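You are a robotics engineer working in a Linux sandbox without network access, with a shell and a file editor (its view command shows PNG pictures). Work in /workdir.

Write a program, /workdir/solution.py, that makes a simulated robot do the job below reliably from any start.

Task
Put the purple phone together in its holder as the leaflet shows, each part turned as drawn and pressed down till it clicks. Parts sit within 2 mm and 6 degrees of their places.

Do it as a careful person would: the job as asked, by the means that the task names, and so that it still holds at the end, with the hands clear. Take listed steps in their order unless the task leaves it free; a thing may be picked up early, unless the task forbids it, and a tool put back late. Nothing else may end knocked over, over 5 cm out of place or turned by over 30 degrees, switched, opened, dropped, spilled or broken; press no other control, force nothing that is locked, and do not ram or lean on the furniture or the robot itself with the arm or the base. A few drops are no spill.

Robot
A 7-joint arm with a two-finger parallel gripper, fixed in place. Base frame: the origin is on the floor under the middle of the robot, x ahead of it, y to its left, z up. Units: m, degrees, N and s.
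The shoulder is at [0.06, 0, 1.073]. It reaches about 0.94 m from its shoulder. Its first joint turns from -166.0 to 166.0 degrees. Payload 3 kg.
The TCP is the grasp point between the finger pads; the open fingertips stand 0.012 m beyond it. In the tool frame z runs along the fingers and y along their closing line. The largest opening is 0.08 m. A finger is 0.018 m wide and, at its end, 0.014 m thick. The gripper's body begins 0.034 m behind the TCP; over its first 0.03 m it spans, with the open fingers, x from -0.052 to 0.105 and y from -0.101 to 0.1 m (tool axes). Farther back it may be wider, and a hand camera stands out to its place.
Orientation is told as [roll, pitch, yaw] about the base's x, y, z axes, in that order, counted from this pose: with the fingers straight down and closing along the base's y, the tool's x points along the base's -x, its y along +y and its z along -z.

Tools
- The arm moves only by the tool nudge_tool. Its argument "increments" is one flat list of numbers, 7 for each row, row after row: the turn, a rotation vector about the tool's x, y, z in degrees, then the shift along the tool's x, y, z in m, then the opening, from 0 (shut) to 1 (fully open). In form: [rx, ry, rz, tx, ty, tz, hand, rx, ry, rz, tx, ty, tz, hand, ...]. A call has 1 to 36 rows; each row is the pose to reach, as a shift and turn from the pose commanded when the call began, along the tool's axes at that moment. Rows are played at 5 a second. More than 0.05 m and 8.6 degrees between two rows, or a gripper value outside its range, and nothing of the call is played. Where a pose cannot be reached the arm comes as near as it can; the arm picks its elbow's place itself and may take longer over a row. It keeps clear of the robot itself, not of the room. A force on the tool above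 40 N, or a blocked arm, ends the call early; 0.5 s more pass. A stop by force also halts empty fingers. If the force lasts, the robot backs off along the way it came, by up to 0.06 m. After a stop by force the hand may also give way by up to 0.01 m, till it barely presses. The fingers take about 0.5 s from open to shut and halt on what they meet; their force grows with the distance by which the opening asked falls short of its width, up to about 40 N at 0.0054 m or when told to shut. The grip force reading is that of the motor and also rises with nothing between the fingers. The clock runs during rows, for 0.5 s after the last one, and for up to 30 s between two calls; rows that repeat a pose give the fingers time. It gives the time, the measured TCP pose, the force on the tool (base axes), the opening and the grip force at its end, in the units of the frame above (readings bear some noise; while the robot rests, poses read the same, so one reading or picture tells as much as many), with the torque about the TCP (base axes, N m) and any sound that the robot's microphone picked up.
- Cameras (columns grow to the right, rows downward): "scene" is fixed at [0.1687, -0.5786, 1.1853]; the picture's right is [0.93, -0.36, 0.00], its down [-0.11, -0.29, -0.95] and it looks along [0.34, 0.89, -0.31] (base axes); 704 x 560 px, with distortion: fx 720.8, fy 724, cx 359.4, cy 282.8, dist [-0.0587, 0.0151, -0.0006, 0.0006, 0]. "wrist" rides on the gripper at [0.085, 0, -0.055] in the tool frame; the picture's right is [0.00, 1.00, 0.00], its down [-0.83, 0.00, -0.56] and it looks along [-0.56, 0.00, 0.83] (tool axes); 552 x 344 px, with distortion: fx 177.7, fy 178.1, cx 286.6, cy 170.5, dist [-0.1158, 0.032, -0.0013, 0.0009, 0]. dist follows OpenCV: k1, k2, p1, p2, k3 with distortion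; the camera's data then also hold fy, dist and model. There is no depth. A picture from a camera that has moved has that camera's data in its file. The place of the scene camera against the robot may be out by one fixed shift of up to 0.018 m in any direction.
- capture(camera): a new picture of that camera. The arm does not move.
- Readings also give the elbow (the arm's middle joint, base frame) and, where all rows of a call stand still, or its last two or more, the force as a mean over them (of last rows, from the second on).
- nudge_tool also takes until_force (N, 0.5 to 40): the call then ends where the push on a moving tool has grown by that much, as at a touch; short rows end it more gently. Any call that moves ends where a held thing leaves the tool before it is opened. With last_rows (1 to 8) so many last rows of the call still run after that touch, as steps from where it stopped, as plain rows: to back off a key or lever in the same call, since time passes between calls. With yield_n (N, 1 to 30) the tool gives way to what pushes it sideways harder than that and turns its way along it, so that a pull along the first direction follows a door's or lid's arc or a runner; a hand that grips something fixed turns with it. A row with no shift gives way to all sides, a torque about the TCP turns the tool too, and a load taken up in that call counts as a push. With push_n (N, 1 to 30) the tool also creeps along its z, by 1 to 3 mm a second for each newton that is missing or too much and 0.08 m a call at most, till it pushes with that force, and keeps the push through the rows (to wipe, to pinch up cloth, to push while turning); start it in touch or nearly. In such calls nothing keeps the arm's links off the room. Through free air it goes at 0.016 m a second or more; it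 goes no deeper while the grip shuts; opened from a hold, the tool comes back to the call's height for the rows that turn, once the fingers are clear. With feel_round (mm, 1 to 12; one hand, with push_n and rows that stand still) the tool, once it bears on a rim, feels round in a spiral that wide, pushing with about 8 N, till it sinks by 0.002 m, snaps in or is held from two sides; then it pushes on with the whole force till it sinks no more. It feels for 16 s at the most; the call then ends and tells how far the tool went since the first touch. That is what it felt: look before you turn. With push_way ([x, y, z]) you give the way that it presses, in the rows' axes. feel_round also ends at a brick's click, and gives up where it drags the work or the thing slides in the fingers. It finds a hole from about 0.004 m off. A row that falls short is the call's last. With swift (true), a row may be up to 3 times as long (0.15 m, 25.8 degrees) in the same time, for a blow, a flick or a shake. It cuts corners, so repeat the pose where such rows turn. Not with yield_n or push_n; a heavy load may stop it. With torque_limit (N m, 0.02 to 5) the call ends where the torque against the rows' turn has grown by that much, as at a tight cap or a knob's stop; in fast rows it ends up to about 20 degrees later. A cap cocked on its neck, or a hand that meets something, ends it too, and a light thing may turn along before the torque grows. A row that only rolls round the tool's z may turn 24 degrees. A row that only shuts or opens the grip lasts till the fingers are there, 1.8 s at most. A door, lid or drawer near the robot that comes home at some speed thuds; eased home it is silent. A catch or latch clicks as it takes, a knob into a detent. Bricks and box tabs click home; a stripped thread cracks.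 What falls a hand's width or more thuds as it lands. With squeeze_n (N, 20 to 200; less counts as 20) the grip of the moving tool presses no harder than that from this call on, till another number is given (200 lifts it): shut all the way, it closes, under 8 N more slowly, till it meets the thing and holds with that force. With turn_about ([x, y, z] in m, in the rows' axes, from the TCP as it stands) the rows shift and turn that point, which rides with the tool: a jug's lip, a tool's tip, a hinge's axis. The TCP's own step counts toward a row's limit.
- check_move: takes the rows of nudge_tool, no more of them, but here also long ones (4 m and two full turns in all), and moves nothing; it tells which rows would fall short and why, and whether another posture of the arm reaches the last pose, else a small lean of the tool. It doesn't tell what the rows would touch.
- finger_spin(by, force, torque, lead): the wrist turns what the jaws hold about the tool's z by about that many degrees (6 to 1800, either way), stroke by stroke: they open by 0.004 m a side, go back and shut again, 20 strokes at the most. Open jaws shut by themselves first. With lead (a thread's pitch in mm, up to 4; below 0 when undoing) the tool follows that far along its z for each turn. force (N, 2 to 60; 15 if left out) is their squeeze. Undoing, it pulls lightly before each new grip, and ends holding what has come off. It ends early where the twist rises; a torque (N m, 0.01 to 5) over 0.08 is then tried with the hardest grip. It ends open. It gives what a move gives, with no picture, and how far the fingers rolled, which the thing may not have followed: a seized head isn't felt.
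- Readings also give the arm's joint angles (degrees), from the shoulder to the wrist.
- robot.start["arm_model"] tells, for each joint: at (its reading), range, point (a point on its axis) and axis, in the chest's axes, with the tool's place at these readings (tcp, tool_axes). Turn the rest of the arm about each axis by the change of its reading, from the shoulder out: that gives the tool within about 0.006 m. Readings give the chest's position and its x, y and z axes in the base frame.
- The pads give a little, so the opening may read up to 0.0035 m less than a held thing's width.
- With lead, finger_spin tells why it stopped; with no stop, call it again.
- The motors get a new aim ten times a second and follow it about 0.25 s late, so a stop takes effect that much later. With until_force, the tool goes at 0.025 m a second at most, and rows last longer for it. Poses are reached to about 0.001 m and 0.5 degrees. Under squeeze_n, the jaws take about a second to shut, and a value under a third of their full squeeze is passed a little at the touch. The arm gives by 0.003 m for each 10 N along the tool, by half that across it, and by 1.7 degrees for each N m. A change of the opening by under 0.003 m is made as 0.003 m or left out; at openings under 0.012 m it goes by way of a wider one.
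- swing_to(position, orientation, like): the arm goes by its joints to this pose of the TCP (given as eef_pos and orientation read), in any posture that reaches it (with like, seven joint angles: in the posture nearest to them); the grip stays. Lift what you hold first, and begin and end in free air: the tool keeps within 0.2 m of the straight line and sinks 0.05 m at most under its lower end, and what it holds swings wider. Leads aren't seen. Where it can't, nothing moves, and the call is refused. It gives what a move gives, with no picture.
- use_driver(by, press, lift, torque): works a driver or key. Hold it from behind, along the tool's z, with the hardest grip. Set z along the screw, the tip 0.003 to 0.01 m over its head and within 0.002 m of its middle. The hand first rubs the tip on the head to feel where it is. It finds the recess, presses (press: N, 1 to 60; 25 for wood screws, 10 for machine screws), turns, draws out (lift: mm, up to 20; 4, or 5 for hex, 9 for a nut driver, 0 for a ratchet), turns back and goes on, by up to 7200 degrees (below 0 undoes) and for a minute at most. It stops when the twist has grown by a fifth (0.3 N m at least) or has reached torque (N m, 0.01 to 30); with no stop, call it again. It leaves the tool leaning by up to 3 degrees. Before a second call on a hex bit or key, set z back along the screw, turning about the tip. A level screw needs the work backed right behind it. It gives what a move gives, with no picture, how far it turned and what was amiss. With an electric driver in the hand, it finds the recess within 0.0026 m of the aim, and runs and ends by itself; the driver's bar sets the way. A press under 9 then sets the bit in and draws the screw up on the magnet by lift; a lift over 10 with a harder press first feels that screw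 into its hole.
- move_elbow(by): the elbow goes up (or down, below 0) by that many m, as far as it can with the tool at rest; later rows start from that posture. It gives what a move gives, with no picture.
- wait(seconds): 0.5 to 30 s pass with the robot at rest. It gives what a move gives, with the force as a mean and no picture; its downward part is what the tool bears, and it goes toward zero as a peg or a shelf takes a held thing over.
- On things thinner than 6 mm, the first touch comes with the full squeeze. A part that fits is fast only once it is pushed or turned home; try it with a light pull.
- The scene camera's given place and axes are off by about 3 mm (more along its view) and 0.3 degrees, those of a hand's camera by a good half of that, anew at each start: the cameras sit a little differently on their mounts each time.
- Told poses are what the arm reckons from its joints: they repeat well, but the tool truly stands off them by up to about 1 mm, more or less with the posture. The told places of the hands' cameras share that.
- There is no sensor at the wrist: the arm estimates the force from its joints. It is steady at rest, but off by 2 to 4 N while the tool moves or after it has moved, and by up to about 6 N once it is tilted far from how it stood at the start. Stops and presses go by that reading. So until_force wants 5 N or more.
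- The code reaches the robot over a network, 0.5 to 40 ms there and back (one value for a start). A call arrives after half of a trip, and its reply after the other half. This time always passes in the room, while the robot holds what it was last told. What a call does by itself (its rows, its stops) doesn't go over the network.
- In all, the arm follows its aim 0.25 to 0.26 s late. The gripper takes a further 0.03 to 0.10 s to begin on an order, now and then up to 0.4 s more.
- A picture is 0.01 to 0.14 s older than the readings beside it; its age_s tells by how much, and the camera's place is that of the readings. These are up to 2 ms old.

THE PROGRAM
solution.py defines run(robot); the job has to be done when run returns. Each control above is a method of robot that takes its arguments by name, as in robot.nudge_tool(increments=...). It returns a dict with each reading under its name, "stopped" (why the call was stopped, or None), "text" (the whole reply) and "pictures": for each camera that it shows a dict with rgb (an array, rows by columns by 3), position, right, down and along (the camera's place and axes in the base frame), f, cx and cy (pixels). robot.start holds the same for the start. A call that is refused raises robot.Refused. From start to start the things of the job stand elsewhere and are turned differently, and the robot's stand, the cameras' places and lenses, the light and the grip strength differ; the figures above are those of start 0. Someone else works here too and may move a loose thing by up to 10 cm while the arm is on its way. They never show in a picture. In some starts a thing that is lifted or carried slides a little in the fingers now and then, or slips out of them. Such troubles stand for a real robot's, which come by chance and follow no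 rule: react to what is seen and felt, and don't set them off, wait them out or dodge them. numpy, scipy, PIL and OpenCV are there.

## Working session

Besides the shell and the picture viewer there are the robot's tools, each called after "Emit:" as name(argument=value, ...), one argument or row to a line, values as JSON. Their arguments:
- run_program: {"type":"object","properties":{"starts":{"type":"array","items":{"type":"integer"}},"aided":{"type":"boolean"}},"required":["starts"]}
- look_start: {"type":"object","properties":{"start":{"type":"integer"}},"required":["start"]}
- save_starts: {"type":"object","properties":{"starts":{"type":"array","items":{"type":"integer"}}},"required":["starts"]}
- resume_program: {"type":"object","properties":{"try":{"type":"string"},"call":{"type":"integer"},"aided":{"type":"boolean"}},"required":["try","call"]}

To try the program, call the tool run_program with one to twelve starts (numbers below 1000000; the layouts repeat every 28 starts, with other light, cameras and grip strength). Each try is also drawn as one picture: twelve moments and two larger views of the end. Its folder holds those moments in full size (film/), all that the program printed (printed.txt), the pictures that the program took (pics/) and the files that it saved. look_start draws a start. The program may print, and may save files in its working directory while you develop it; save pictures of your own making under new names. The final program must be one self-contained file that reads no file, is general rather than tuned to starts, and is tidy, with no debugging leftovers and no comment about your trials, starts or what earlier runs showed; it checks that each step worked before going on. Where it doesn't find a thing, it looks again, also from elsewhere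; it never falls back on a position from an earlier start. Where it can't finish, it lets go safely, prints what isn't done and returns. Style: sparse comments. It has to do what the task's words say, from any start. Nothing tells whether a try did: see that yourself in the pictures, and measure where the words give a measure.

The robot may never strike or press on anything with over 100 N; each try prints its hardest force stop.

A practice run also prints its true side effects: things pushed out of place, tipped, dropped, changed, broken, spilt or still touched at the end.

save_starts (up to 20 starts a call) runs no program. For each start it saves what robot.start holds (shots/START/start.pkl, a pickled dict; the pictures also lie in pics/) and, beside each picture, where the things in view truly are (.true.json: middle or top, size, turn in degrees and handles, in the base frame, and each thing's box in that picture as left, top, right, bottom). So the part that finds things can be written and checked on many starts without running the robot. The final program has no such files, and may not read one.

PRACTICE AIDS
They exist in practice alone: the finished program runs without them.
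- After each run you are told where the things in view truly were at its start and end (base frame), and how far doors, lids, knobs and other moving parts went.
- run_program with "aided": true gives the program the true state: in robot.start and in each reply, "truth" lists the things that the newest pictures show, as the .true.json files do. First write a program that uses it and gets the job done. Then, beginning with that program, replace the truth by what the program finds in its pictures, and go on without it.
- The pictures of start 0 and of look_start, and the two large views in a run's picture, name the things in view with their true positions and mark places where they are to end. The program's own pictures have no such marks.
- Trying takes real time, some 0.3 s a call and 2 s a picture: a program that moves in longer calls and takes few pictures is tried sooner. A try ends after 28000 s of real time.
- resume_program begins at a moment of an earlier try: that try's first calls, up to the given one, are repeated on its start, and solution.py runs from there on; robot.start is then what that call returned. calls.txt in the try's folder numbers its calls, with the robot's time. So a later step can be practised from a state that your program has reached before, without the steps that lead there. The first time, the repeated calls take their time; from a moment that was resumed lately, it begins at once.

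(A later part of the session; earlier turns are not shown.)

```bash
cd /workdir; cat src/p4_vision.py src/p5_arm.py
```

```text
# ---------------------------------------------------------------- seeing

FINGER = [(12, 9, 15), (-8, 10, 20), (-20, 11, 31), (-34, 11, 33)]  # z, half width, thickness


class View:
    """One picture with its lens and its camera's pose; `clear` is 0 where the hand hides the room."""

    known_rays = {}

    def __init__(self, picture, mount=np.eye(4)):
        self.rgb = picture["rgb"].astype(np.float32)
        self.size = np.array(self.rgb.shape[1::-1])
        u, _, vt = np.linalg.svd(np.array([picture[k] for k in ("right", "down", "along")], float).T)
        self.pose = frame(*np.array(picture["position"]) * 1000)
        self.pose[:3, :3] = u @ vt
        self.pose = self.pose @ mount
        self.focal = np.array([picture["f"], picture.get("fy", picture["f"])], float)
        self.centre = np.array([picture["cx"], picture["cy"]], float)
        self.dist = np.array(picture.get("dist", np.zeros(5)), float)
        self.clear = np.ones(self.rgb.shape[:2], np.float32)

    def hide_hand(self, tool, opening):
        seen = inv(self.pose) @ tool
        for side in (-1, 1):
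            corners = [(i * half, side * (opening / 2 + j * thickness), z)
                       for z, half, thickness in FINGER for i in (-1, 1) for j in (0, 1)]
            cv2.fillConvexPoly(self.clear, cv2.convexHull(np.int32(np.round(self.pixels(apply(seen, corners))))), 0)
        self.clear[int(self.pixels(apply(seen, [0, 0, -27]))[1]):] = 0

    @property
    def rays(self):
        key = (*self.focal, *self.centre, *self.dist)
        if key not in self.known_rays:
            grid = np.stack(np.meshgrid(*map(np.arange, self.size)), -1).astype(float)
            lens = np.array([[self.focal[0], 0, self.centre[0]], [0, self.focal[1], self.centre[1]], [0, 0, 1]])
            flat = cv2.undistortPointsIter(grid.reshape(-1, 1, 2), lens, self.dist, None, None, (3, 60, 1e-7))
            self.known_rays[key] = np.float32(np.dstack([flat.reshape(grid.shape), np.ones(grid.shape[:2])]))
        return self.known_rays[key]

    def pixels(self, points):
        """Pixels of points given in the camera's frame."""
        depth = np.maximum(points[..., 2], 1.0)
        x, y = (np.clip(points[..., i] / depth, -3, 3) for i in (0, 1))
        k1, k2, p1, p2, k3 = self.dist
        r2 = x * x + y * y
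        gain = 1 + r2 * (k1 + r2 * (k2 + r2 * k3))
        bent = [x * gain + 2 * p1 * x * y + p2 * (r2 + 2 * x * x), y * gain + p1 * (r2 + 2 * y * y) + 2 * p2 * x * y]
        return np.stack(bent, -1) * self.focal + self.centre

    def boxes(self, seen, shape, margin):
        """Pixel bounds of each layer of a shape whose pose in the camera's frame is `seen`."""
        corners = [[(x + i * a / 2, y + j * b / 2, z) for i in (-1, 0, 1) for j in (-1, 0, 1) for z in (foot, top)]
                   for x, y, a, b, _, foot, top, _ in shape]
        uv = self.pixels(apply(seen, corners))
        return np.clip(np.c_[uv.min(1) - margin, uv.max(1) + margin + 1], 0, np.tile(self.size, 2)).astype(int)

    def from_above(self, plane, ticks):
        """The picture laid out on a grid in the plane z = 0 of a pose, and where the camera sees that plane."""
        uv = np.float32(self.pixels(apply(inv(self.pose) @ plane, flat_grid(ticks))))
        return cv2.remap(self.rgb, uv, None, cv2.INTER_LINEAR), cv2.remap(self.clear, uv, None, cv2.INTER_LINEAR) > 0.99


def flat_grid(ticks):
    return np.dstack([*np.meshgrid(ticks, ticks), np.zeros((len(ticks), len(ticks)))])


def blur(image, sigma):
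    return cv2.GaussianBlur(image, (0, 0), sigma).reshape(image.shape)


def outline_distance(px, py, layer):
    x, y, length, width, radius = map(float, layer[:5])
    qx, qy = np.abs(px - x) - (length / 2 - radius), np.abs(py - y) - (width / 2 - radius)
    return np.hypot(np.maximum(qx, 0), np.maximum(qy, 0)) + np.minimum(np.maximum(qx, qy), 0) - radius


def radius_of(shape):
    return max(np.hypot(abs(x) + length / 2, abs(y) + width / 2) for x, y, length, width, *_ in shape)


def likeness(photo, seen, plan, counts):
    """Correlation of the plan with the photo at each shift, over the pixels that are seen and that count."""
    def sums(image, kernel):
        return cv2.matchTemplate(image, kernel, cv2.TM_CCORR)

    photo, plan = (photo - 70) * seen[..., None], (plan - 70) * counts[..., None]
    area = np.maximum(sums(seen, counts), 1)
    photo_sum = np.dstack([sums(channel, counts) for channel in cv2.split(photo)])
    plan_sum = np.dstack([sums(seen, channel) for channel in cv2.split(plan)])
    shared = sums(photo, plan) - (photo_sum * plan_sum).sum(2) / area
    photo_spread = sums((photo ** 2).sum(2), counts) - (photo_sum ** 2).sum(2) / area
    plan_spread = sums(seen, (plan ** 2).sum(2)) - (plan_sum ** 2).sum(2) / area
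    scores = shared / np.sqrt((np.abs(photo_spread) + 20 * area) * (np.abs(plan_spread) + 20 * area))
    return scores * np.minimum(area / (0.7 * counts.sum()), 1)


def search(view, shape, around, within, turns, ground, step, avoid=()):
    """The level pose within `within` of `around` at which the shape's plan best fits the view, and its score."""
    margin = 3 * step + 1
    half = int((radius_of(shape) + margin) / step) + 1
    span = int(within / step) + 1
    grid = flat_grid(np.arange(-half, half + 1) * step)
    plan, nearest = np.float32(grid * 0 + PALETTE[ground]), np.inf
    for layer in shape:
        distance = outline_distance(grid[..., 0], grid[..., 1], layer)
        plan += np.float32(np.clip(0.5 - distance / step, 0, 1))[..., None] * (np.float32(PALETTE[layer[7]]) - plan)
        nearest = np.minimum(nearest, distance)
    plan, counts = blur(plan, 1.0), np.float32(nearest < margin)
    photo, seen = view.from_above(around @ frame(z=shape[0][6]), np.arange(-half - span, half + span + 1) * step)
    places = apply(around, flat_grid(np.arange(-span, span + 1) * step))
    allowed = np.linalg.norm(places - around[:3, 3], axis=2) <= within
    for other in avoid:
        allowed &= np.linalg.norm(places[..., :2] - other[:2, 3], axis=2) > 8
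    best = around, 0.0
    for turn in turns:
        spin = cv2.getRotationMatrix2D((half, half), -float(turn), 1)
        turned, mask = (cv2.warpAffine(image, spin, counts.shape) for image in (plan, counts))
        scores = likeness(photo, np.float32(seen), turned, np.float32(mask > 0.99)) * allowed
        row, column = np.unravel_index(scores.argmax(), scores.shape)
        if scores[row, column] > best[1]:
            best = around @ frame((column - span) * step, (row - span) * step, 0, turn), float(scores[row, column])
    return best


def coverage(distance):
    return np.clip(0.5 - distance / (np.hypot(*np.gradient(distance)) + 1e-6), 0, 1)


class Match:
    """Compares a shape with one view by their edges; the colours of its faces are taken from the view."""

    def __init__(self, view, shape, seen, scale):
        self.view, self.shape, self.scale = view, shape, scale
        boxes = view.boxes(seen, shape, 8 + 3 * scale)
        self.low, self.high = boxes[:, :2].min(0), boxes[:, 2:].max(0)
        self.area = np.s_[self.low[1]:self.high[1], self.low[0]:self.high[0]]
        self.clear = view.clear[self.area][..., None]
        self.usable = (self.high - self.low).min() > 8 and self.clear.sum() > 50
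        if self.usable:
            self.weights = [np.maximum(blur(self.clear, sigma), 1e-3) for sigma in (scale, 2.5 + scale)]
            self.data = self.edges(view.rgb[self.area])
            self.names = sorted({layer[7] for layer in shape} | {layer[7] + " side" for layer in shape
                                                                 if layer[6] > layer[5]})

    def edges(self, image):
        image = image * self.clear
        return (blur(image, self.scale) / self.weights[0] - blur(image, 2.5 + self.scale) / self.weights[1]) * self.clear

    def draw(self, seen, colours):
        back = np.float32(inv(seen))
        eye, rays = back[:3, 3], self.view.rays[self.area] @ back[:3, :3].T
        slant = rays[..., :2] / np.maximum(-rays[..., 2:], 0.02)
        image = np.zeros((*rays.shape[:2], colours.shape[1]), np.float32)
        boxes = np.clip(self.view.boxes(seen, self.shape, 2), np.tile(self.low, 2), np.tile(self.high, 2))
        for layer, (u0, v0, u1, v1) in zip(self.shape, boxes - np.tile(self.low, 2)):
            if u1 - u0 < 2 or v1 - v0 < 2:
                continue
            at, (foot, top, name) = np.s_[v0:v1, u0:u1], layer[5:]
            cuts = [outline_distance(*(eye[i] + slant[at][..., i] * (eye[2] - z) for i in (0, 1)), layer)
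                    for z in np.linspace(top, foot, 1 + min(int(np.ceil(top - foot)), 5), dtype=np.float32)]
            for face, distance in [(name + " side", np.min(cuts, 0))] * (top > foot) + [(name, cuts[0])]:
                image[at] += coverage(distance)[..., None] * (colours[self.names.index(face)] - image[at])
        return self.edges(blur(image, 0.9))

    def explain(self, values):
        """Face colours that come nearest to the given weighted pixel values."""
        basis = self.basis * self.trust
        return np.linalg.solve(basis.T @ basis + 0.02 * np.eye(len(self.names)), basis.T @ values)

    def compare(self, seen):
        basis = self.draw(seen, np.eye(len(self.names), dtype=np.float32))
        self.band = np.abs(basis).max(2) > 0.01
        self.basis, data = basis[self.band], self.data[self.band]
        self.trust = np.ones((len(data), 1), np.float32)
        for _ in range(2):
            self.colours = np.float32(self.explain(data * self.trust))
            self.drawn = self.basis @ self.colours
            miss = np.linalg.norm(data - self.drawn, axis=1, keepdims=True)
            self.noise = max(np.median(miss), 1.0) if len(miss) else 1.0
            self.trust = (1 + (miss / (2.5 * self.noise)) ** 2) ** -0.5
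        self.score = float(((data ** 2).sum() - (miss ** 2).sum()) / ((data ** 2).sum() + 1e-6))
        return ((data - self.drawn) * self.trust / self.noise).ravel()

    def change(self, seen):
        """How the drawing differs at a nearby pose, less what other colours would explain."""
        step = (self.draw(seen, self.colours)[self.band] - self.drawn) * self.trust
        return ((step - (self.basis * self.trust) @ self.explain(step)) / self.noise).ravel()


def fit(views, shape, seen_by, spread, scales=(2.0, 0.7)):
    """The parameters for which seen_by(view, parameters) lays the shape onto each view, and the worst view's score.

    `spread` tells how far each parameter is expected to lie from zero.
    """
    spread = np.asarray(spread, float)
    free, values, matches = np.flatnonzero(spread), np.zeros(len(spread)), []
    for scale in scales:
        matches = [match for view in views if (match := Match(view, shape, seen_by(view, values), scale)).usable]
        for _ in range(8 if matches else 0):
            residual = np.concatenate([match.compare(seen_by(match.view, values)) for match in matches])
            slopes = np.array([np.concatenate([match.change(seen_by(match.view, values + nudge)) for match in matches])
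                               for nudge in 0.05 * np.eye(len(values))[free]]) / 0.05
            prior = ((3 + 3 * scale) / spread[free]) ** 2
            step = np.linalg.solve(slopes @ slopes.T + np.diag(prior), slopes @ residual - prior * values[free])
            largest = np.abs(step).max()
            values[free] += step * (0.5 + scale) / max(largest, 0.5 + scale)
            if largest < 0.05 * scale:
                break
    return values, min((match.score for match in matches), default=0.0)


def refine(views, shape, pose, spread, scales=(2.0, 0.7)):
    values, score = fit(views, shape, lambda view, p: inv(view.pose) @ pose @ twist(p), spread, scales)
    return pose @ twist(values), score


# ---------------------------------------------------------------- the arm

SHOULDER = np.array([60.0, 0.0, 1073.0])
REACH = 695.0
TIP = frame(z=12)
CAMERA_OFFSET = 85.0


def hand_at(x, y, z, heading, pitch=0.0):
    """The tool's pose with the fingertips at x, y, z; the camera trails the heading."""
    return frame(x, y, z, heading) @ twist([0, 0, 0, 0, 180 + pitch, 0]) @ inv(TIP)


def camera_over(x, y, z, heading):
    return frame(x, y, z, heading) @ hand_at(CAMERA_OFFSET, 0, 0, 0)


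def lowest_tip(tool):
    return apply(tool @ TIP, [(-9, 0, 0), (9, 0, 0)])[:, 2].min()


def stretch(tool):
    """How far the arm's wrist is from its shoulder."""
    out = apply(tool, [0, 0, -207]) - SHOULDER
    across = out - (out @ tool[:3, 2]) * tool[:3, 2]
    return np.linalg.norm(out - 88 * across / np.linalg.norm(across))


def outward(tool):
    direction = tool[:2, 3] - SHOULDER[:2]
    return direction / np.linalg.norm(direction)


def azimuth(tool):
    return np.degrees(np.arctan2(*outward(tool)[::-1]))


def within_reach(tool):
    while stretch(tool) > REACH:
        tool = frame(*-5 * outward(tool)) @ tool
    return tool


def wound_yaw(tool):
    """The tool's yaw, counted so that no turn between two such values passes the last joint's stop."""
    return azimuth(tool) + 45 - wrap(azimuth(tool) - yaw_of(tool) + 45)


def path(start, end, pace):
    turn = wound_yaw(end) - wound_yaw(start)
    lean = untwist(frame(yaw=-turn) @ end @ inv(start))[3:]
    shift = end[:3, 3] - start[:3, 3]
    count = int(max(np.linalg.norm(shift) / pace, (abs(turn) + np.linalg.norm(lean)) / 8)) + 1
    poses = []
    for share in np.arange(1, count + 1) / count:
        pose = frame(yaw=turn * share) @ twist([0, 0, 0, *lean * share]) @ start
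        pose[:3, 3] = start[:3, 3] + shift * share
        poses.append(pose)
    return poses


class Arm:
    """Moves to absolute poses by keeping track of the pose last commanded."""

    def __init__(self, robot):
        self.robot, self.dice = robot, np.random.default_rng(0)
        self.read(robot.start)
        self.aim, self.gap = self.pose, min(self.width, 80.0)

    def read(self, reply):
        self.pose = frame(*np.array(reply["eef_pos"]) * 1000)
        self.pose[:3, :3] = Rotation.from_euler("xyz", reply["orientation"], degrees=True).as_matrix() * [-1, 1, -1]
        self.width = reply["gripper_width"] * 1000
        self.force = np.array(reply.get("mean force", reply["force"]))
        self.clicked = "snap" in str(reply.get("heard")) or "click" in str(reply.get("heard"))
        self.stopped = reply.get("stopped")
        self.reply = reply  #D
        if self.stopped or reply.get("heard") or "reach" in reply["text"]: log("   >>", self.stopped, reply.get("heard"), [l for l in reply["text"].split("\n") if "reach" in l], reply["joint angles"])  #D

    def play(self, poses, touching=False, **options):
        rows = [untwist(inv(self.aim) @ pose) for pose in poses]
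        increments = [float(value) for row in rows for value in (*row[3:], *row[:3] / 1000, self.gap / 80)]
        self.read(self.robot.nudge_tool(increments=increments, **options))
        lag = untwist(inv(poses[-1]) @ self.pose)
        if self.stopped:
            self.aim = self.pose
        else:
            self.aim = poses[-1] @ twist(lag * (0 if touching else 0.3 if np.abs(lag).max() < 1.5 else 1))
        return not self.stopped

    def move(self, target, pace=35.0, rest=1, **options):
        while len(poses := path(self.aim, target, pace)) + rest > 36:
            if not self.play(poses[:30], **options):
                return False
        return self.play(poses + [target] * rest, **options)

    def settle(self, target, tolerance, radius=0.0):
        """The joints come to rest in coarse steps, so the aim is varied a little till the fingertips land well."""
        aim = target
        for attempt in range(12):
            if not self.move(aim, pace=10, rest=2):
                return False
            error = untwist(self.pose @ TIP @ inv(target @ TIP))
            error[:3] = (self.pose @ TIP - target @ TIP)[:3, 3]
            miss = np.linalg.norm([*error[:2], 0.5 * error[2], 0.6 * radius * np.radians(error[5])])
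            if miss < tolerance * (1 + 0.08 * attempt):
                break
            aim = target @ TIP @ twist(self.dice.normal(0, [0.05, 0.05, 0.15, 0.12, 0.12, 0.06])) @ inv(TIP)
        log("   settle", attempt + 1, untwist(inv(target) @ self.pose), self.force)  #D
        return True

    def set_fingers(self, gap, squeeze=20):
        self.gap = float(np.clip(gap, 0, 80))
        return self.play([self.aim], touching=True, squeeze_n=squeeze)

    def stroke(self, *gaps):
        increments = [float(value) for gap in gaps for value in (0, 0, 0, 0, 0, 0, gap / 80)]
        self.read(self.robot.nudge_tool(increments=increments, squeeze_n=200))
        self.gap = gaps[-1]
        return self.width - self.gap

    def trim_fingers(self, gap):
        """The jaws move in whole millimetres from where they stand; long quick strokes give them a new fraction."""
        for attempt, strokes in enumerate([[]] + [[80], [30, 5], [80, 80]] * 12):
            error = wrap(self.stroke(*strokes, gap + 3), 1)
            if abs(error) < 0.3 and abs(error + wrap(self.stroke(gap), 1)) / 2 < 0.08 + 0.003 * attempt:
                break
        self.tries = attempt  #D
        self.gap = self.width
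```

```bash
cd /workdir; cat src/p6_job.py src/dev_tail.py
```

```text
# ---------------------------------------------------------------- the job

CRUISE = 20.0
CALIBRATION_VIEWS = [(-60, -25, 45), (-40, -32, 90), (40, -32, 90), (60, -25, 135), (85, 0, 180), (-10, 0, 180),
                     (60, 30, 225)]
PHONE_VIEWS = [(75, 0, 180), (0, 0, 180), (0, -40, 90)]
FIRMEST_PRESS = 34.0


class Trouble(Exception):
    pass


class Job:
    def __init__(self, robot):
        self.robot, self.arm = robot, Arm(robot)
        self.mount = np.eye(4)
        self.phone = frame(450, 200, BENCH_GUESS)
        self.mats = {}
        self.levels = {name: [] for name in MATS}
        self.left = list(STEPS)

    def look(self, tag=""):
        picture = self.robot.capture(camera="wrist")["pictures"]["wrist"]
        keep(self, tag, picture)  #D
        view = View(picture, self.mount)
        view.hide_hand(self.arm.pose, self.arm.width)
        return view

    def raised(self, tool, height=CRUISE):
        return frame(z=max(0.0, self.phone[2, 3] + height - lowest_tip(tool))) @ tool

    def rise(self):
        above = self.raised(self.arm.aim)
        return above[2, 3] < self.arm.aim[2, 3] + 2 or self.arm.move(above, pace=10, rest=0)

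    def travel(self, tool, gap=None):
        """Goes to a pose, or to above it if it lies below the cruising height."""
        if not self.rise():
            return False
        if gap is not None:
            self.arm.gap = min(gap, 80)
        return self.arm.move(self.raised(tool))

    def look_from(self, tool, gap=80, tag=""):
        self.travel(within_reach(self.raised(tool)), gap)
        return self.look(tag)

    def find_holder(self):
        scene = View(self.robot.start["pictures"]["scene"])
        self.phone, score = search(scene, KIT, self.phone, 600, np.arange(-135, 45, 7.5), "table", 8)
        log("scene", xyz(self.phone), score)  #D
        view = self.look_from(self.phone @ camera_over(0, -170, 260, 90), tag="survey")
        self.phone, score = search(view, HOLDER, self.phone, 100, np.arange(-21, 22, 3), "table", 2.5)
        log("survey", xyz(self.phone), score)  #D
        self.phone, score = refine([view], HOLDER, self.phone, [5, 5, 0, 0, 0, 3])
        log("survey", xyz(self.phone), score)  #D

    def find_mats(self):
        view = self.look_from(self.phone @ camera_over(0, -170, 260, 90), tag="survey")
        for name, side in (("small", 240), ("large", -230)):
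            shape = laid_mat(name, self.left)
            pose, score = search(view, shape, self.phone @ frame(side, -30, POST_TOP), 150, np.arange(-20, 21, 2), "table", 3)
            log(name, xyz(pose), score)  #D
            self.mats[name], score = refine([view], [MATS[name]], pose, [5, 5, 0, 0, 0, 3])
            log(name, xyz(self.mats[name]), score)  #D

    def touch_pad(self):
        spot = self.phone @ hand_at(0, 0, 0, 90)
        self.travel(spot, gap=0)
        self.arm.move(self.raised(spot, 6), pace=5, rest=2)
        slack = self.arm.force[2]
        while self.arm.force[2] - slack < 3:
            if lowest_tip(self.arm.aim) < self.phone[2, 3] - 15:
                raise Trouble("the holder's pad was not felt")
            self.arm.play([frame(z=-1.5) @ self.arm.aim] * 3, touching=True)
            log("  touch", lowest_tip(self.arm.pose), self.arm.force)  #D
        self.phone = at_height(self.phone, lowest_tip(self.arm.pose))

    def calibrate(self):
        """Finds the holder and the camera's true place on the hand from views all round the holder."""
        views = [self.look_from(self.phone @ camera_over(x, y, 38, heading), tag="calib") for x, y, heading in CALIBRATION_VIEWS]
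        values, score = fit(views, HOLDER, lambda view, p: inv(view.pose @ twist(p[6:])) @ self.phone @ twist(p[:6]),
                            [5, 5, 0, 0, 0, 2, 3, 3, 3, 0.3, 0.3, 0.3], scales=(5.0, 2.5, 0.7))
        self.phone, self.mount = self.phone @ twist(values[:6]), self.mount @ twist(values[6:])
        log("calibrated", xyz(self.phone), values, score)  #D

    def measure_phone(self, shape):
        views = [self.look_from(self.phone @ camera_over(x, y, CRUISE, heading), tag="phone") for x, y, heading in PHONE_VIEWS]
        pose, score = refine(views, shape, self.phone, [2, 2, 1, 0, 0, 1])
        log("phone", xyz(inv(self.phone) @ pose), score)  #D
        return at_height(pose, self.phone[2, 3])

    def grip_for(self, part, pose):
        """The hand's pose in the part's frame: upright if the arm reaches it, else leaning as little as will do."""
        x, y, z, heading = part.grip
        leeway = 33 if part.width > 60 else 0
        grips = [hand_at(x - leeway * pitch / 24, y, z, heading, pitch) for pitch in sorted(range(-24, 25, 3), key=abs)]
        return min(grips, key=lambda grip: max(stretch(pose @ grip), REACH))

    def overhead(self, spot, size):
        """A pose from which the camera looks down on all that lies within `size` of a spot."""
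        tool = self.raised(spot @ camera_over(-15 - 0.4 * size, 0, 0.6 * size, 0))
        if stretch(tool) > REACH:
            tool = frame(*spot[:3, 3], azimuth(spot) + 160) @ hand_at(57, 0, 0.7 * size, 0, pitch=20)
        return tool

    def locate(self, part, guess):
        size = radius_of(part.shape)
        gap = round(part.width) + 5
        views = [self.look_from(self.overhead(guess @ frame(yaw=part.grip[3]), size), gap, part.name + " over")]
        pose, score = search(views[0], part.shape, guess, 12, np.arange(-9, 10, 3), "mat", max(0.5, size / 60))
        log("  search", xyz(inv(guess) @ pose), score)  #D
        views.append(self.look_from(pose @ self.grip_for(part, pose), gap, part.name + " pre"))
        pose, score = refine(views, part.shape, pose, [2, 2, 1, 0, 0, 4])
        log("  refine", xyz(inv(guess) @ pose), score, xyz(pose), truth(self, part))  #D
        self.levels[part.mat].append(pose[2, 3])
        return at_height(pose, np.median(self.levels[part.mat] + [self.mats[part.mat][2, 3]] * 2))

    def pick(self, part, pose):
        """Grips the part and lifts it; returns its pose in the tool's frame."""
        arm = self.arm
        grip = self.grip_for(part, pose)
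        self.travel(pose @ grip, round(part.width) + 5)
        arm.settle(pose @ grip, 0.4)
        w0 = arm.width  #D
        arm.set_fingers(part.width - 0.2, squeeze=200)
        log("  closed", w0 - part.width, arm.width - part.width, arm.reply["grip_force"])  #D
        arm.set_fingers(0)
        held = inv(arm.pose) @ pose
        planned = inv(grip)
        log("  gripped", part.width, arm.width, arm.reply["grip_force"], untwist(inv(planned) @ held), "pitch", untwist(inv(hand_at(*part.grip)) @ grip)[4], stretch(arm.pose), arm.reply["joint angles"])  #D
        closing = (np.array(planned[:3, 3]) - held[:3, 3]) * [0, 1, 0]
        held = frame(*closing) @ held
        self.rise()
        self.held = held  #D
        check_held(self, part, self.look(part.name + " lifted"), held, "lifted")  #D
        return held

    def place(self, part, held):
        arm = self.arm
        tool = self.phone @ frame(*part.seat) @ frame(z=1.4) @ inv(held)
        tool = self.raised(tool, part.floor)
        if not self.travel(tool):
            log("  lost at", xyz(inv(self.phone) @ arm.pose @ held), arm.width)  #D
            self.look(part.name + " lost"); t = truth(self, part); log("  lies at", t and (apply(inv(self.phone), t[0]), t[1] - yaw_of(self.phone), t[2]))  #D
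            self.look_from(frame(z=40) @ arm.aim, 40, part.name + " lost2"); t = truth(self, part); log("  lies at", t and (apply(inv(self.phone), t[0]), t[1] - yaw_of(self.phone), t[2]))  #D
            arm.set_fingers(0)
            raise Trouble("dropped " + part.name)
        view = self.look(part.name + " held")
        check_held(self, part, view, held)  #D
        arm.settle(tool, 0.22, radius_of(part.shape))
        log("  release", arm.width, xyz(inv(self.phone @ frame(*part.seat)) @ arm.pose @ held))  #D
        arm.set_fingers(max(12.5, part.width + 4))
        self.rise()
        check_seat(self, part, "placed")  #D

    def press(self, part):
        arm = self.arm
        spot = self.phone @ hand_at(*part.press, part.grip[3])
        self.travel(spot, gap=0)
        arm.set_fingers(0)
        arm.move(frame(z=4) @ spot, pace=10, rest=3)
        slack, trace = arm.force[2], []
        for depth in np.arange(0, 22, 2.5):
            arm.play([frame(*-0.2 * depth * outward(spot), -depth) @ spot] * 3, touching=True)
            trace.append((round(lowest_tip(arm.pose) - self.phone[2, 3], 1), round(arm.force[2] - slack)))  #D
            if arm.clicked or arm.stopped or arm.force[2] - slack > FIRMEST_PRESS - 3:
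                break
        clicked = arm.clicked
        log("  press", clicked, part.press[2], [(float(a), b) for a, b in trace], arm.force, untwist(inv(spot) @ arm.pose)[:2])  #D
        arm.move(self.raised(spot), pace=10, rest=0)
        return clicked

    def install(self, part):
        log(part.name)  #D
        pose = self.locate(part, self.mats[part.mat] @ frame(part.rest[0], part.rest[1], 0, part.rest[2]))
        held = self.pick(part, pose)
        self.place(part, held)
        if not self.press(part) and part.name != "chassis":
            check_seat(self, part, "failed")  #D
            self.look_from(self.overhead(self.phone @ frame(*part.seat, 180), 10), tag=part.name + " failed over")  #D
            raise Trouble(part.name)
        self.left.remove(part)
        if part.name == "chassis":
            self.phone = self.measure_phone(CHASSIS_MARKS)
        if part.name == "logic board":  #D
            self.measure_phone(shifted(BOARD_MARKS, -4, 0, 0, 3))  #D

    def run(self):
        self.find_holder()
        self.touch_pad()
        self.calibrate()
        self.find_mats()
        for part in STEPS:
            try:  #D
                self.install(part)
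            except Trouble as e:  #D
                log("  TROUBLE", e)  #D
        self.travel(self.phone @ hand_at(0, -120, 200, 90), gap=80)


def run(robot):
    Job(robot).run()


import pickle, time
np.set_printoptions(precision=2, suppress=True, linewidth=200)
LOG = open('log.txt', 'w'); T0 = time.time(); PICS = []; TRUTH = {}
def log(*a): print(f"{time.time()-T0:4.0f}", *[round(float(x), 2) if isinstance(x, (float, np.floating)) else x for x in a], flush=True, file=LOG)
def xyz(T): return np.r_[T[:3, 3], yaw_of(T)]
def keep(job, tag, picture):
    with open("pics.pkl", "ab") as f: pickle.dump(dict(tag=tag, pic=picture, tool=job.arm.pose, width=job.arm.width, mount=job.mount, phone=job.phone, truth=TRUTH.get("now"), held=getattr(job, "held", None)), f)
def truth(job, part):
    t = [t for t in TRUTH.get("now") or [] if t["name"].endswith(part.name)]
    return (np.array(t[0]["centre"]) * 1000, t[0]["yaw"], t[0]["tilt"]) if t else None
def check_held(job, part, view, held, tag="held"):
    pose = job.arm.pose @ held
    found, score = refine([view], part.shape, pose, [1.5, 1.5, 0.5, 0, 0, 0])
    t = truth(job, part)
    log("  " + tag, job.arm.width, xyz(inv(pose) @ found), score, "truth", t and (apply(inv(pose), t[0]), t[1] - yaw_of(pose), t[2]))
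def check_seat(job, part, tag):
    view = job.look(part.name + " " + tag); seat = job.phone @ frame(*part.seat) @ frame(z=1.2)
    found, score = refine([view], part.shape, seat, [1.5, 1.5, 0.1, 0, 0, 3])
    t = truth(job, part)
    log("  " + tag, xyz(inv(seat) @ found), score, "truth", t and (apply(inv(seat), t[0]), t[1] - yaw_of(seat), t[2]))
class Spy:
    def __init__(s, r): s.r = r; s.start = r.start; s.Refused = r.Refused
    def __getattr__(s, k):
        def call(**kw):
            o = getattr(s.r, k)(**kw)
            if k == "capture":
                t = o.get("truth"); TRUTH["now"] = t["things"] if isinstance(t, dict) and "things" in t else t
            return o
        return call
_run = run
def run(robot): _run(Spy(robot))
```

```bash
cd /workdir; cat src/p2_shapes.py; cat dev.py summ.py xh.py; ls; ls runs
```

```text
# ---------------------------------------------------------------- the kit
# A shape is a list of rounded boxes (x, y, length, width, radius, foot, top, colour), lowest first.

def slab(length, width, radius, top, colour, x=0, y=0, foot=0):
    return x, y, length, width, radius, foot, top, colour


def mark(x, y, length, width, z, colour, radius=0.2):
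    return x, y, length, width, radius, z, z, colour


def disc(x, y, diameter, z, colour):
    return mark(x, y, diameter, diameter, z, colour, diameter / 2)


def camera_module(size, colour):
    return [slab(size, size, 0.6, 3, "black"), mark(0, 0, size - 0.3, size - 0.3, 3, colour),
            slab(0.78 * size, 0.78 * size, 0.39 * size, 3.6, "lens", foot=3), disc(0, 0, 0.56 * size, 3.7, "glass")]


def shield(length, width, holes):
    return [slab(length, width, 0.6, 2.15, "steel")] + [disc(x, y, 1, 2.15, "black") for x, y in holes]


def fence(x, y, length, width):
    return [slab(length - 2.5, 0.9, 0.1, 2.6, "tin", x, y + side * width / 2, 1.3) for side in (-1, 1)] + \
        [slab(0.9, width - 2.5, 0.1, 2.6, "tin", x + side * length / 2, y, 1.3) for side in (-1, 1)]


def card_reader(x, width):
    return [slab(13, width, 0.3, 2.8, "chip", x, -21, 1.3)] + \
        [mark(x + i * 3.5, -21 + j * 2, 2.3, 1.3, 2.8, "gold") for i in (-1, 0, 1) for j in (-1, 1)]


CORNERS = [(i, j) for i in (-1, 1) for j in (-1, 1)]
SCREWS = [disc(93 * i, 43 * j, size, -6.85, colour) for size, colour in ((7.8, "silver"), (3.3, "black"))
          for i, j in CORNERS]
HOLDER = [slab(202.5, 102.5, 6, -7.8, "slate", foot=-13.8), disc(-84.5, 0, 12, -7.8, "red"),
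          mark(0, -45.7, 55, 5, -7.8, "tin"), *SCREWS, slab(126, 50, 2, 0, "chip", foot=-7.8),
          *[slab(22, 6, 0.3, 3.1, "steel", 59.1 * i, 36.4 * j, -7.8) for i, j in CORNERS],
          *[slab(6, 22, 0.3, 3.1, "steel", 73.3 * i, 22 * j, -7.8) for i, j in CORNERS]]
CHASSIS_MARKS = [mark(-43, 15.85, 16, 20, 1.85, "yellow", 0.5), mark(9, 8.85, 72, 34, 1.85, "black"),
                 mark(-6, -21.1, 32, 8, 1.85, "pink", 1)]
BOARD_MARKS = [mark(-39, 17, 10.5, 12.5, 1.4, "chip"), mark(-11, -21, 23.5, 5.4, 1.4, "chip"),
               mark(-39, -3, 8, 8, 1.4, "black"), mark(-39, -19, 10, 10, 1.4, "black"),
               mark(-39, -3, 5.5, 5.5, 1.4, "gold"), mark(-39, -19, 5.5, 5.5, 1.4, "gold"),
               mark(47.5, -21.1, 2.7, 8.1, 1.4, "gold"), *card_reader(15.5, 10), *card_reader(34, 9),
               *fence(-39, 17, 18.6, 20.6), *fence(-39, -3, 11.6, 11.6), *fence(-39, -19, 13.6, 13.6),
               *fence(-11, -21, 31.6, 13.6)]
SHAPES = {
    "chassis": [slab(140, 66, 9, 3.6, "silver"), *CHASSIS_MARKS, mark(-61.5, 15.7, 8.6, 7.6, 2, "grey"),
                mark(-61.5, 0, 6.6, 12.6, 2, "grey"), mark(-61.5, -16, 7.6, 7.6, 2, "grey"),
                disc(57.5, 23.6, 7.6, 2, "grey"), mark(57.9, 8.2, 13.6, 14.6, 2, "grey"),
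                mark(57.5, -14.8, 13.6, 24.2, 2, "grey")],
    "port board": [slab(15, 25.5, 0.5, 1.3, "green"), mark(-4, -6.3, 2.7, 8.2, 1.5, "gold"),
                   slab(7, 8.8, 0.8, 4.3, "steel", 4, 6.2, 1.3)],
    "logic board": [slab(22, 58, 0.5, 1.3, "teal", x=-39), slab(100, 16, 0.5, 1.3, "teal", y=-21), *BOARD_MARKS],
    "headphone module": [slab(10, 9, 1, 4, "white"), mark(3.15, 0, 2.5, 6.9, 4, "orange")],
    "ear speaker": [slab(7.9, 13.9, 1.5, 3.9, "black"), mark(0, 0, 4.6, 10.5, 4, "steel", 2.2)],
    "selfie camera": camera_module(8.9, "blue"),
    "coin motor": [slab(9, 9, 4.5, 4, "steel"), disc(0, 0, 6.4, 4.1, "red")],
    "speaker block": [slab(14.9, 15.9, 2, 4.9, "black"), mark(0, 0, 10.1, 12.1, 5, "copper", 3),
                      mark(0, 0, 5.9, 7.9, 5, "chip", 1.8)],
    "square shield": shield(17, 19, [(5 * i, 4.75 * j) for i in (-1, 0, 1) for j in (-1, 1)]),
    "zoom camera": camera_module(9.9, "brass"),
    "wide camera": camera_module(12, "steel"),
    "memory card": [slab(15, 11, 0.8, 0.7, "red"), mark(-5, 0, 4, 9.6, 0.7, "white")],
    "micro sim": [slab(15, 12, 0.8, 0.7, "yellow"), mark(-4.9, 0, 3.5, 10.1, 0.7, "navy")],
    "long shield": shield(30, 12, [(4.6 * (i - 2.5), 3 * j) for i in range(6) for j in (-1, 1)]),
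    "link board": [slab(15, 11, 0.5, 2.3, "black"), mark(0, 0, 14.8, 10.7, 2.3, "steel"),
                   mark(0, 0, 6.3, 10.4, 2.3, "orange")],
    "pouch battery": [slab(75.6, 37.6, 1.5, 4, "black"), mark(-32, 0, 9.8, 34.4, 4, "yellow", 1),
                      mark(5.1, 0, 62.4, 34.4, 4, "white", 1)],
    "antenna cover": [slab(7.6, 2.2, 0.3, 4.5, "grey", y=-24), slab(7.6, 2.2, 0.3, 4.5, "grey", y=24),
                      slab(7.6, 50, 0.6, 5.7, "tin", foot=4.5),
                      *[mark(x * s, y * s, length, width, 5.7, "brass") for s in (-1, 1)
                        for x, y, length, width in ((0, 20.9, 5.2, 1.3), (2, 14.5, 1.3, 14), (-2, 12, 1.3, 19))]],
    "charging coil": [slab(75.6, 37.6, 0.5, 0.85, "black"), mark(-26.9, 0, 20.4, 12.5, 0.9, "orange"),
                      disc(5.1, 0, 35.1, 0.9, "copper"), disc(5.1, 0, 12.7, 0.9, "black")],
    "back shell": [slab(140.2, 66.1, 9, 5.2, "purple"), mark(28, 0, 29, 4, 5.2, "lilac"),
                   disc(-43, -3, 9.4, 4.9, "mat"), disc(-43, -19, 9.4, 4.9, "mat")],
    "camera bezel": [slab(17, 33, 3.5, 2.1, "steel"), mark(0, 0, 16.2, 32.3, 2.1, "black", 3),
                     *[disc(0, y, size, 2.1, colour) for size, colour in ((11.2, "silver"), (9, "black"), (4.4, "navy"))
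                       for y in (-8, 8)]],
}
import pickle,json,time,glob,sys
for f in sorted(glob.glob('/workdir/src/p[0-9]*.py')): exec(compile(open(f).read(),f,'exec'))
np.set_printoptions(precision=2,suppress=True,linewidth=170)
def xyz(T): return np.r_[T[:3,3],yaw_of(T)]
def load(run):
    out=[]
    with open(glob.glob(f'/workdir/runs/{run}*')[0]+'/pics.pkl','rb') as f:
        while True:
            try: d=pickle.load(f)
            except EOFError: return out
            v=View(d['pic'],d['mount']); v.hide_hand(d['tool'],d['width']); v.__dict__.update({k:d[k] for k in d if k!='pic'}); out.append(v)
def outline(im,v,shape,pose,z,off=(0,0),col=(255,0,255)):
    for x,y,a,b,r,foot,top,_ in shape:
        t=np.radians(np.arange(0,360,15)+7.5); pts=np.c_[x+np.sign(np.cos(t))*(a/2-r)+r*np.cos(t),y+np.sign(np.sin(t))*(b/2-r)+r*np.sin(t),t*0+top]
        pts=np.concatenate([np.linspace(p,q,4) for p,q in zip(pts,np.roll(pts,-1,0))])
        uv=(v.pixels(apply(inv(v.pose)@pose,pts))-off+.5)*z-.5; cv2.polylines(im,[np.int32(uv*16)],True,col,1,cv2.LINE_AA,4)
def tile(v,crop=(0,0,552,344),z=1.5,over=(),label=None):
    im=cv2.resize(v.rgb[crop[1]:crop[3],crop[0]:crop[2]],None,fx=z,fy=z,interpolation=cv2.INTER_CUBIC); im=(255*np.clip(im/255,0,1)**(1/1.5)).astype(np.uint8).copy()
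    for shape,pose in over: outline(im,v,shape,pose,z,crop[:2])
    cv2.putText(im,label or v.tag,(4,14),0,0.5,(255,255,0),1); return im
def sheet(ims,n=2,out='tmp/sheet.png'):
    ims=list(ims)
    while len(ims)%n: ims.append(ims[0]*0)
    cv2.imwrite(out,np.vstack([np.hstack(ims[k:k+n]) for k in range(0,len(ims),n)])[...,::-1])
PART={p.name:p for p in STEPS}
import sys,re,glob
for d in sorted(glob.glob(f'runs/{sys.argv[1]}_*')):
    print('==',d); row=''
    for l in open(d+'/log.txt'):
        l=l.rstrip(); b=l[5:]
        if re.match(r'[a-z]',b) and not re.search(r'\[',b): print(row); row=b[:9].ljust(10)
        elif 'calibrated' in b or b.startswith('phone'): print(b)
        elif 'refine' in b: m=re.findall(r'\[([^\]]*)\]',b); row+=' z%5.2f'%float(m[0].split()[2])
        elif b.startswith('  closed'): t=b.split(); row+=' c%4.1f/%-4.1f'%(float(t[2]),float(t[3]))
        elif b.startswith('  lifted'): m=re.search(r'truth \(array\(\[(.*?)\]\), np.float64\((.*?)\), (\d+)',b); row+=(' up [%s] t%-3s'%(' '.join('%4.1f'%float(x) for x in m.group(1).split(',')),m.group(3)) if m else '')
        elif 'lost at' in b or 'lies at' in b or 'TROUBLE' in b: row+='\n      '+b[:140]
        elif 'gripped' in b: t=b.split(); m=re.findall(r'\[([^\]]*)\]',b); row+=' dw%5.1f f%4.0f ez%5.2f'%(float(t[2])-float(t[1]),float(t[3]),float(m[0].split()[2]))
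        elif b.startswith('  held'): m=re.search(r'truth \(array\(\[(.*?)\]\), np.float64\((.*?)\), (\d+)',b); row+=(' held [%s] %4.0f t%-3s'%(' '.join('%4.1f'%float(x) for x in m.group(1).split(',')),float(m.group(2)),m.group(3)) if m else '')
        elif 'release' in b: row+=' rel '+' '.join('%4.1f'%float(x) for x in re.findall(r'\[([^\]]*)\]',b)[0].split()[:3])
        elif b.startswith('  press'): t=re.findall(r'\(([-\d.]+), (-?\d+)\)',b); row+=f' {b.split()[1]} {t[-1][1]}N'
        elif '>>' in b and 'snap' not in b: row+='\n      '+b[:110]+'\n          '
    print(row)
def prep(self):
    self.find_holder(); self.touch_pad()
    self.calibrate(); self.find_mats()
    P={p.name:p for p in STEPS}
    for name in ("zoom camera","wide camera","selfie camera"):
        part=P[name]; self.locate(part,self.mats["small"]@frame(*part.rest[:2],0,part.rest[2]))
    return P,self.arm,np.random.default_rng(int(abs(self.phone[0,3])*100))
def now(job,part):
    t=job.arm.reply.get("truth"); t=t["things"] if isinstance(t,dict) and "things" in t else t
    t=[t for t in t or [] if t["name"].endswith(part.name)]; return t[0] if t else None
THICK={"link board":2.3,"square shield":2.15,"long shield":2.15,"micro sim":.7,"memory card":.7,"port board":1.3}
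__pycache__
arm0.py
arm1.py
arm2.py
ba.pkl
ba.py
build.sh
dev.py
engine.py
ex1.py
ex10.py
ex2.py
ex3.py
ex4.py
ex5.py
ex6.py
ex7.py
ex8.py
ex9.py
geom.py
lib0.py
models0.py
mos.py
ortho2.py
pics
refine.py
refine2.py
runs
seats.py
shots
show.py
solution.py
src
start0
summ.py
sweep.py
t1.py
t2.py
t3.py
t4.py
tmp
tr.py
vis.py
x1.py
x10.py
x11.py
x12.py
x13.py
x2.py
x3.py
x4.py
x5.py
x6.py
x7.py
x8.py
x9.py
xh.py
002_start1
003_start1
004_start1
005_start1
006_start1
007_start1
008_start1
009_start1
010_start1
011_start1
012_start1
013_start1
014_start1
015_start13
016_start13
017_start13
018_start0
018_start13
018_start2
018_start4
019_start13
019_start2
020_start13
020_start2
021_start0
021_start13
022_start3
022_start4
022_start5
022_start6
023_start3
023_start5
024_start13
024_start5
025_start3
025_start5
025_start7
026_start3
027_start0
027_start13
027_start2
027_start3
028_start0
028_start13
028_start2
028_start3
029_start13
029_start2
029_start3
030_start13
030_start2
030_start3
030_start7
```

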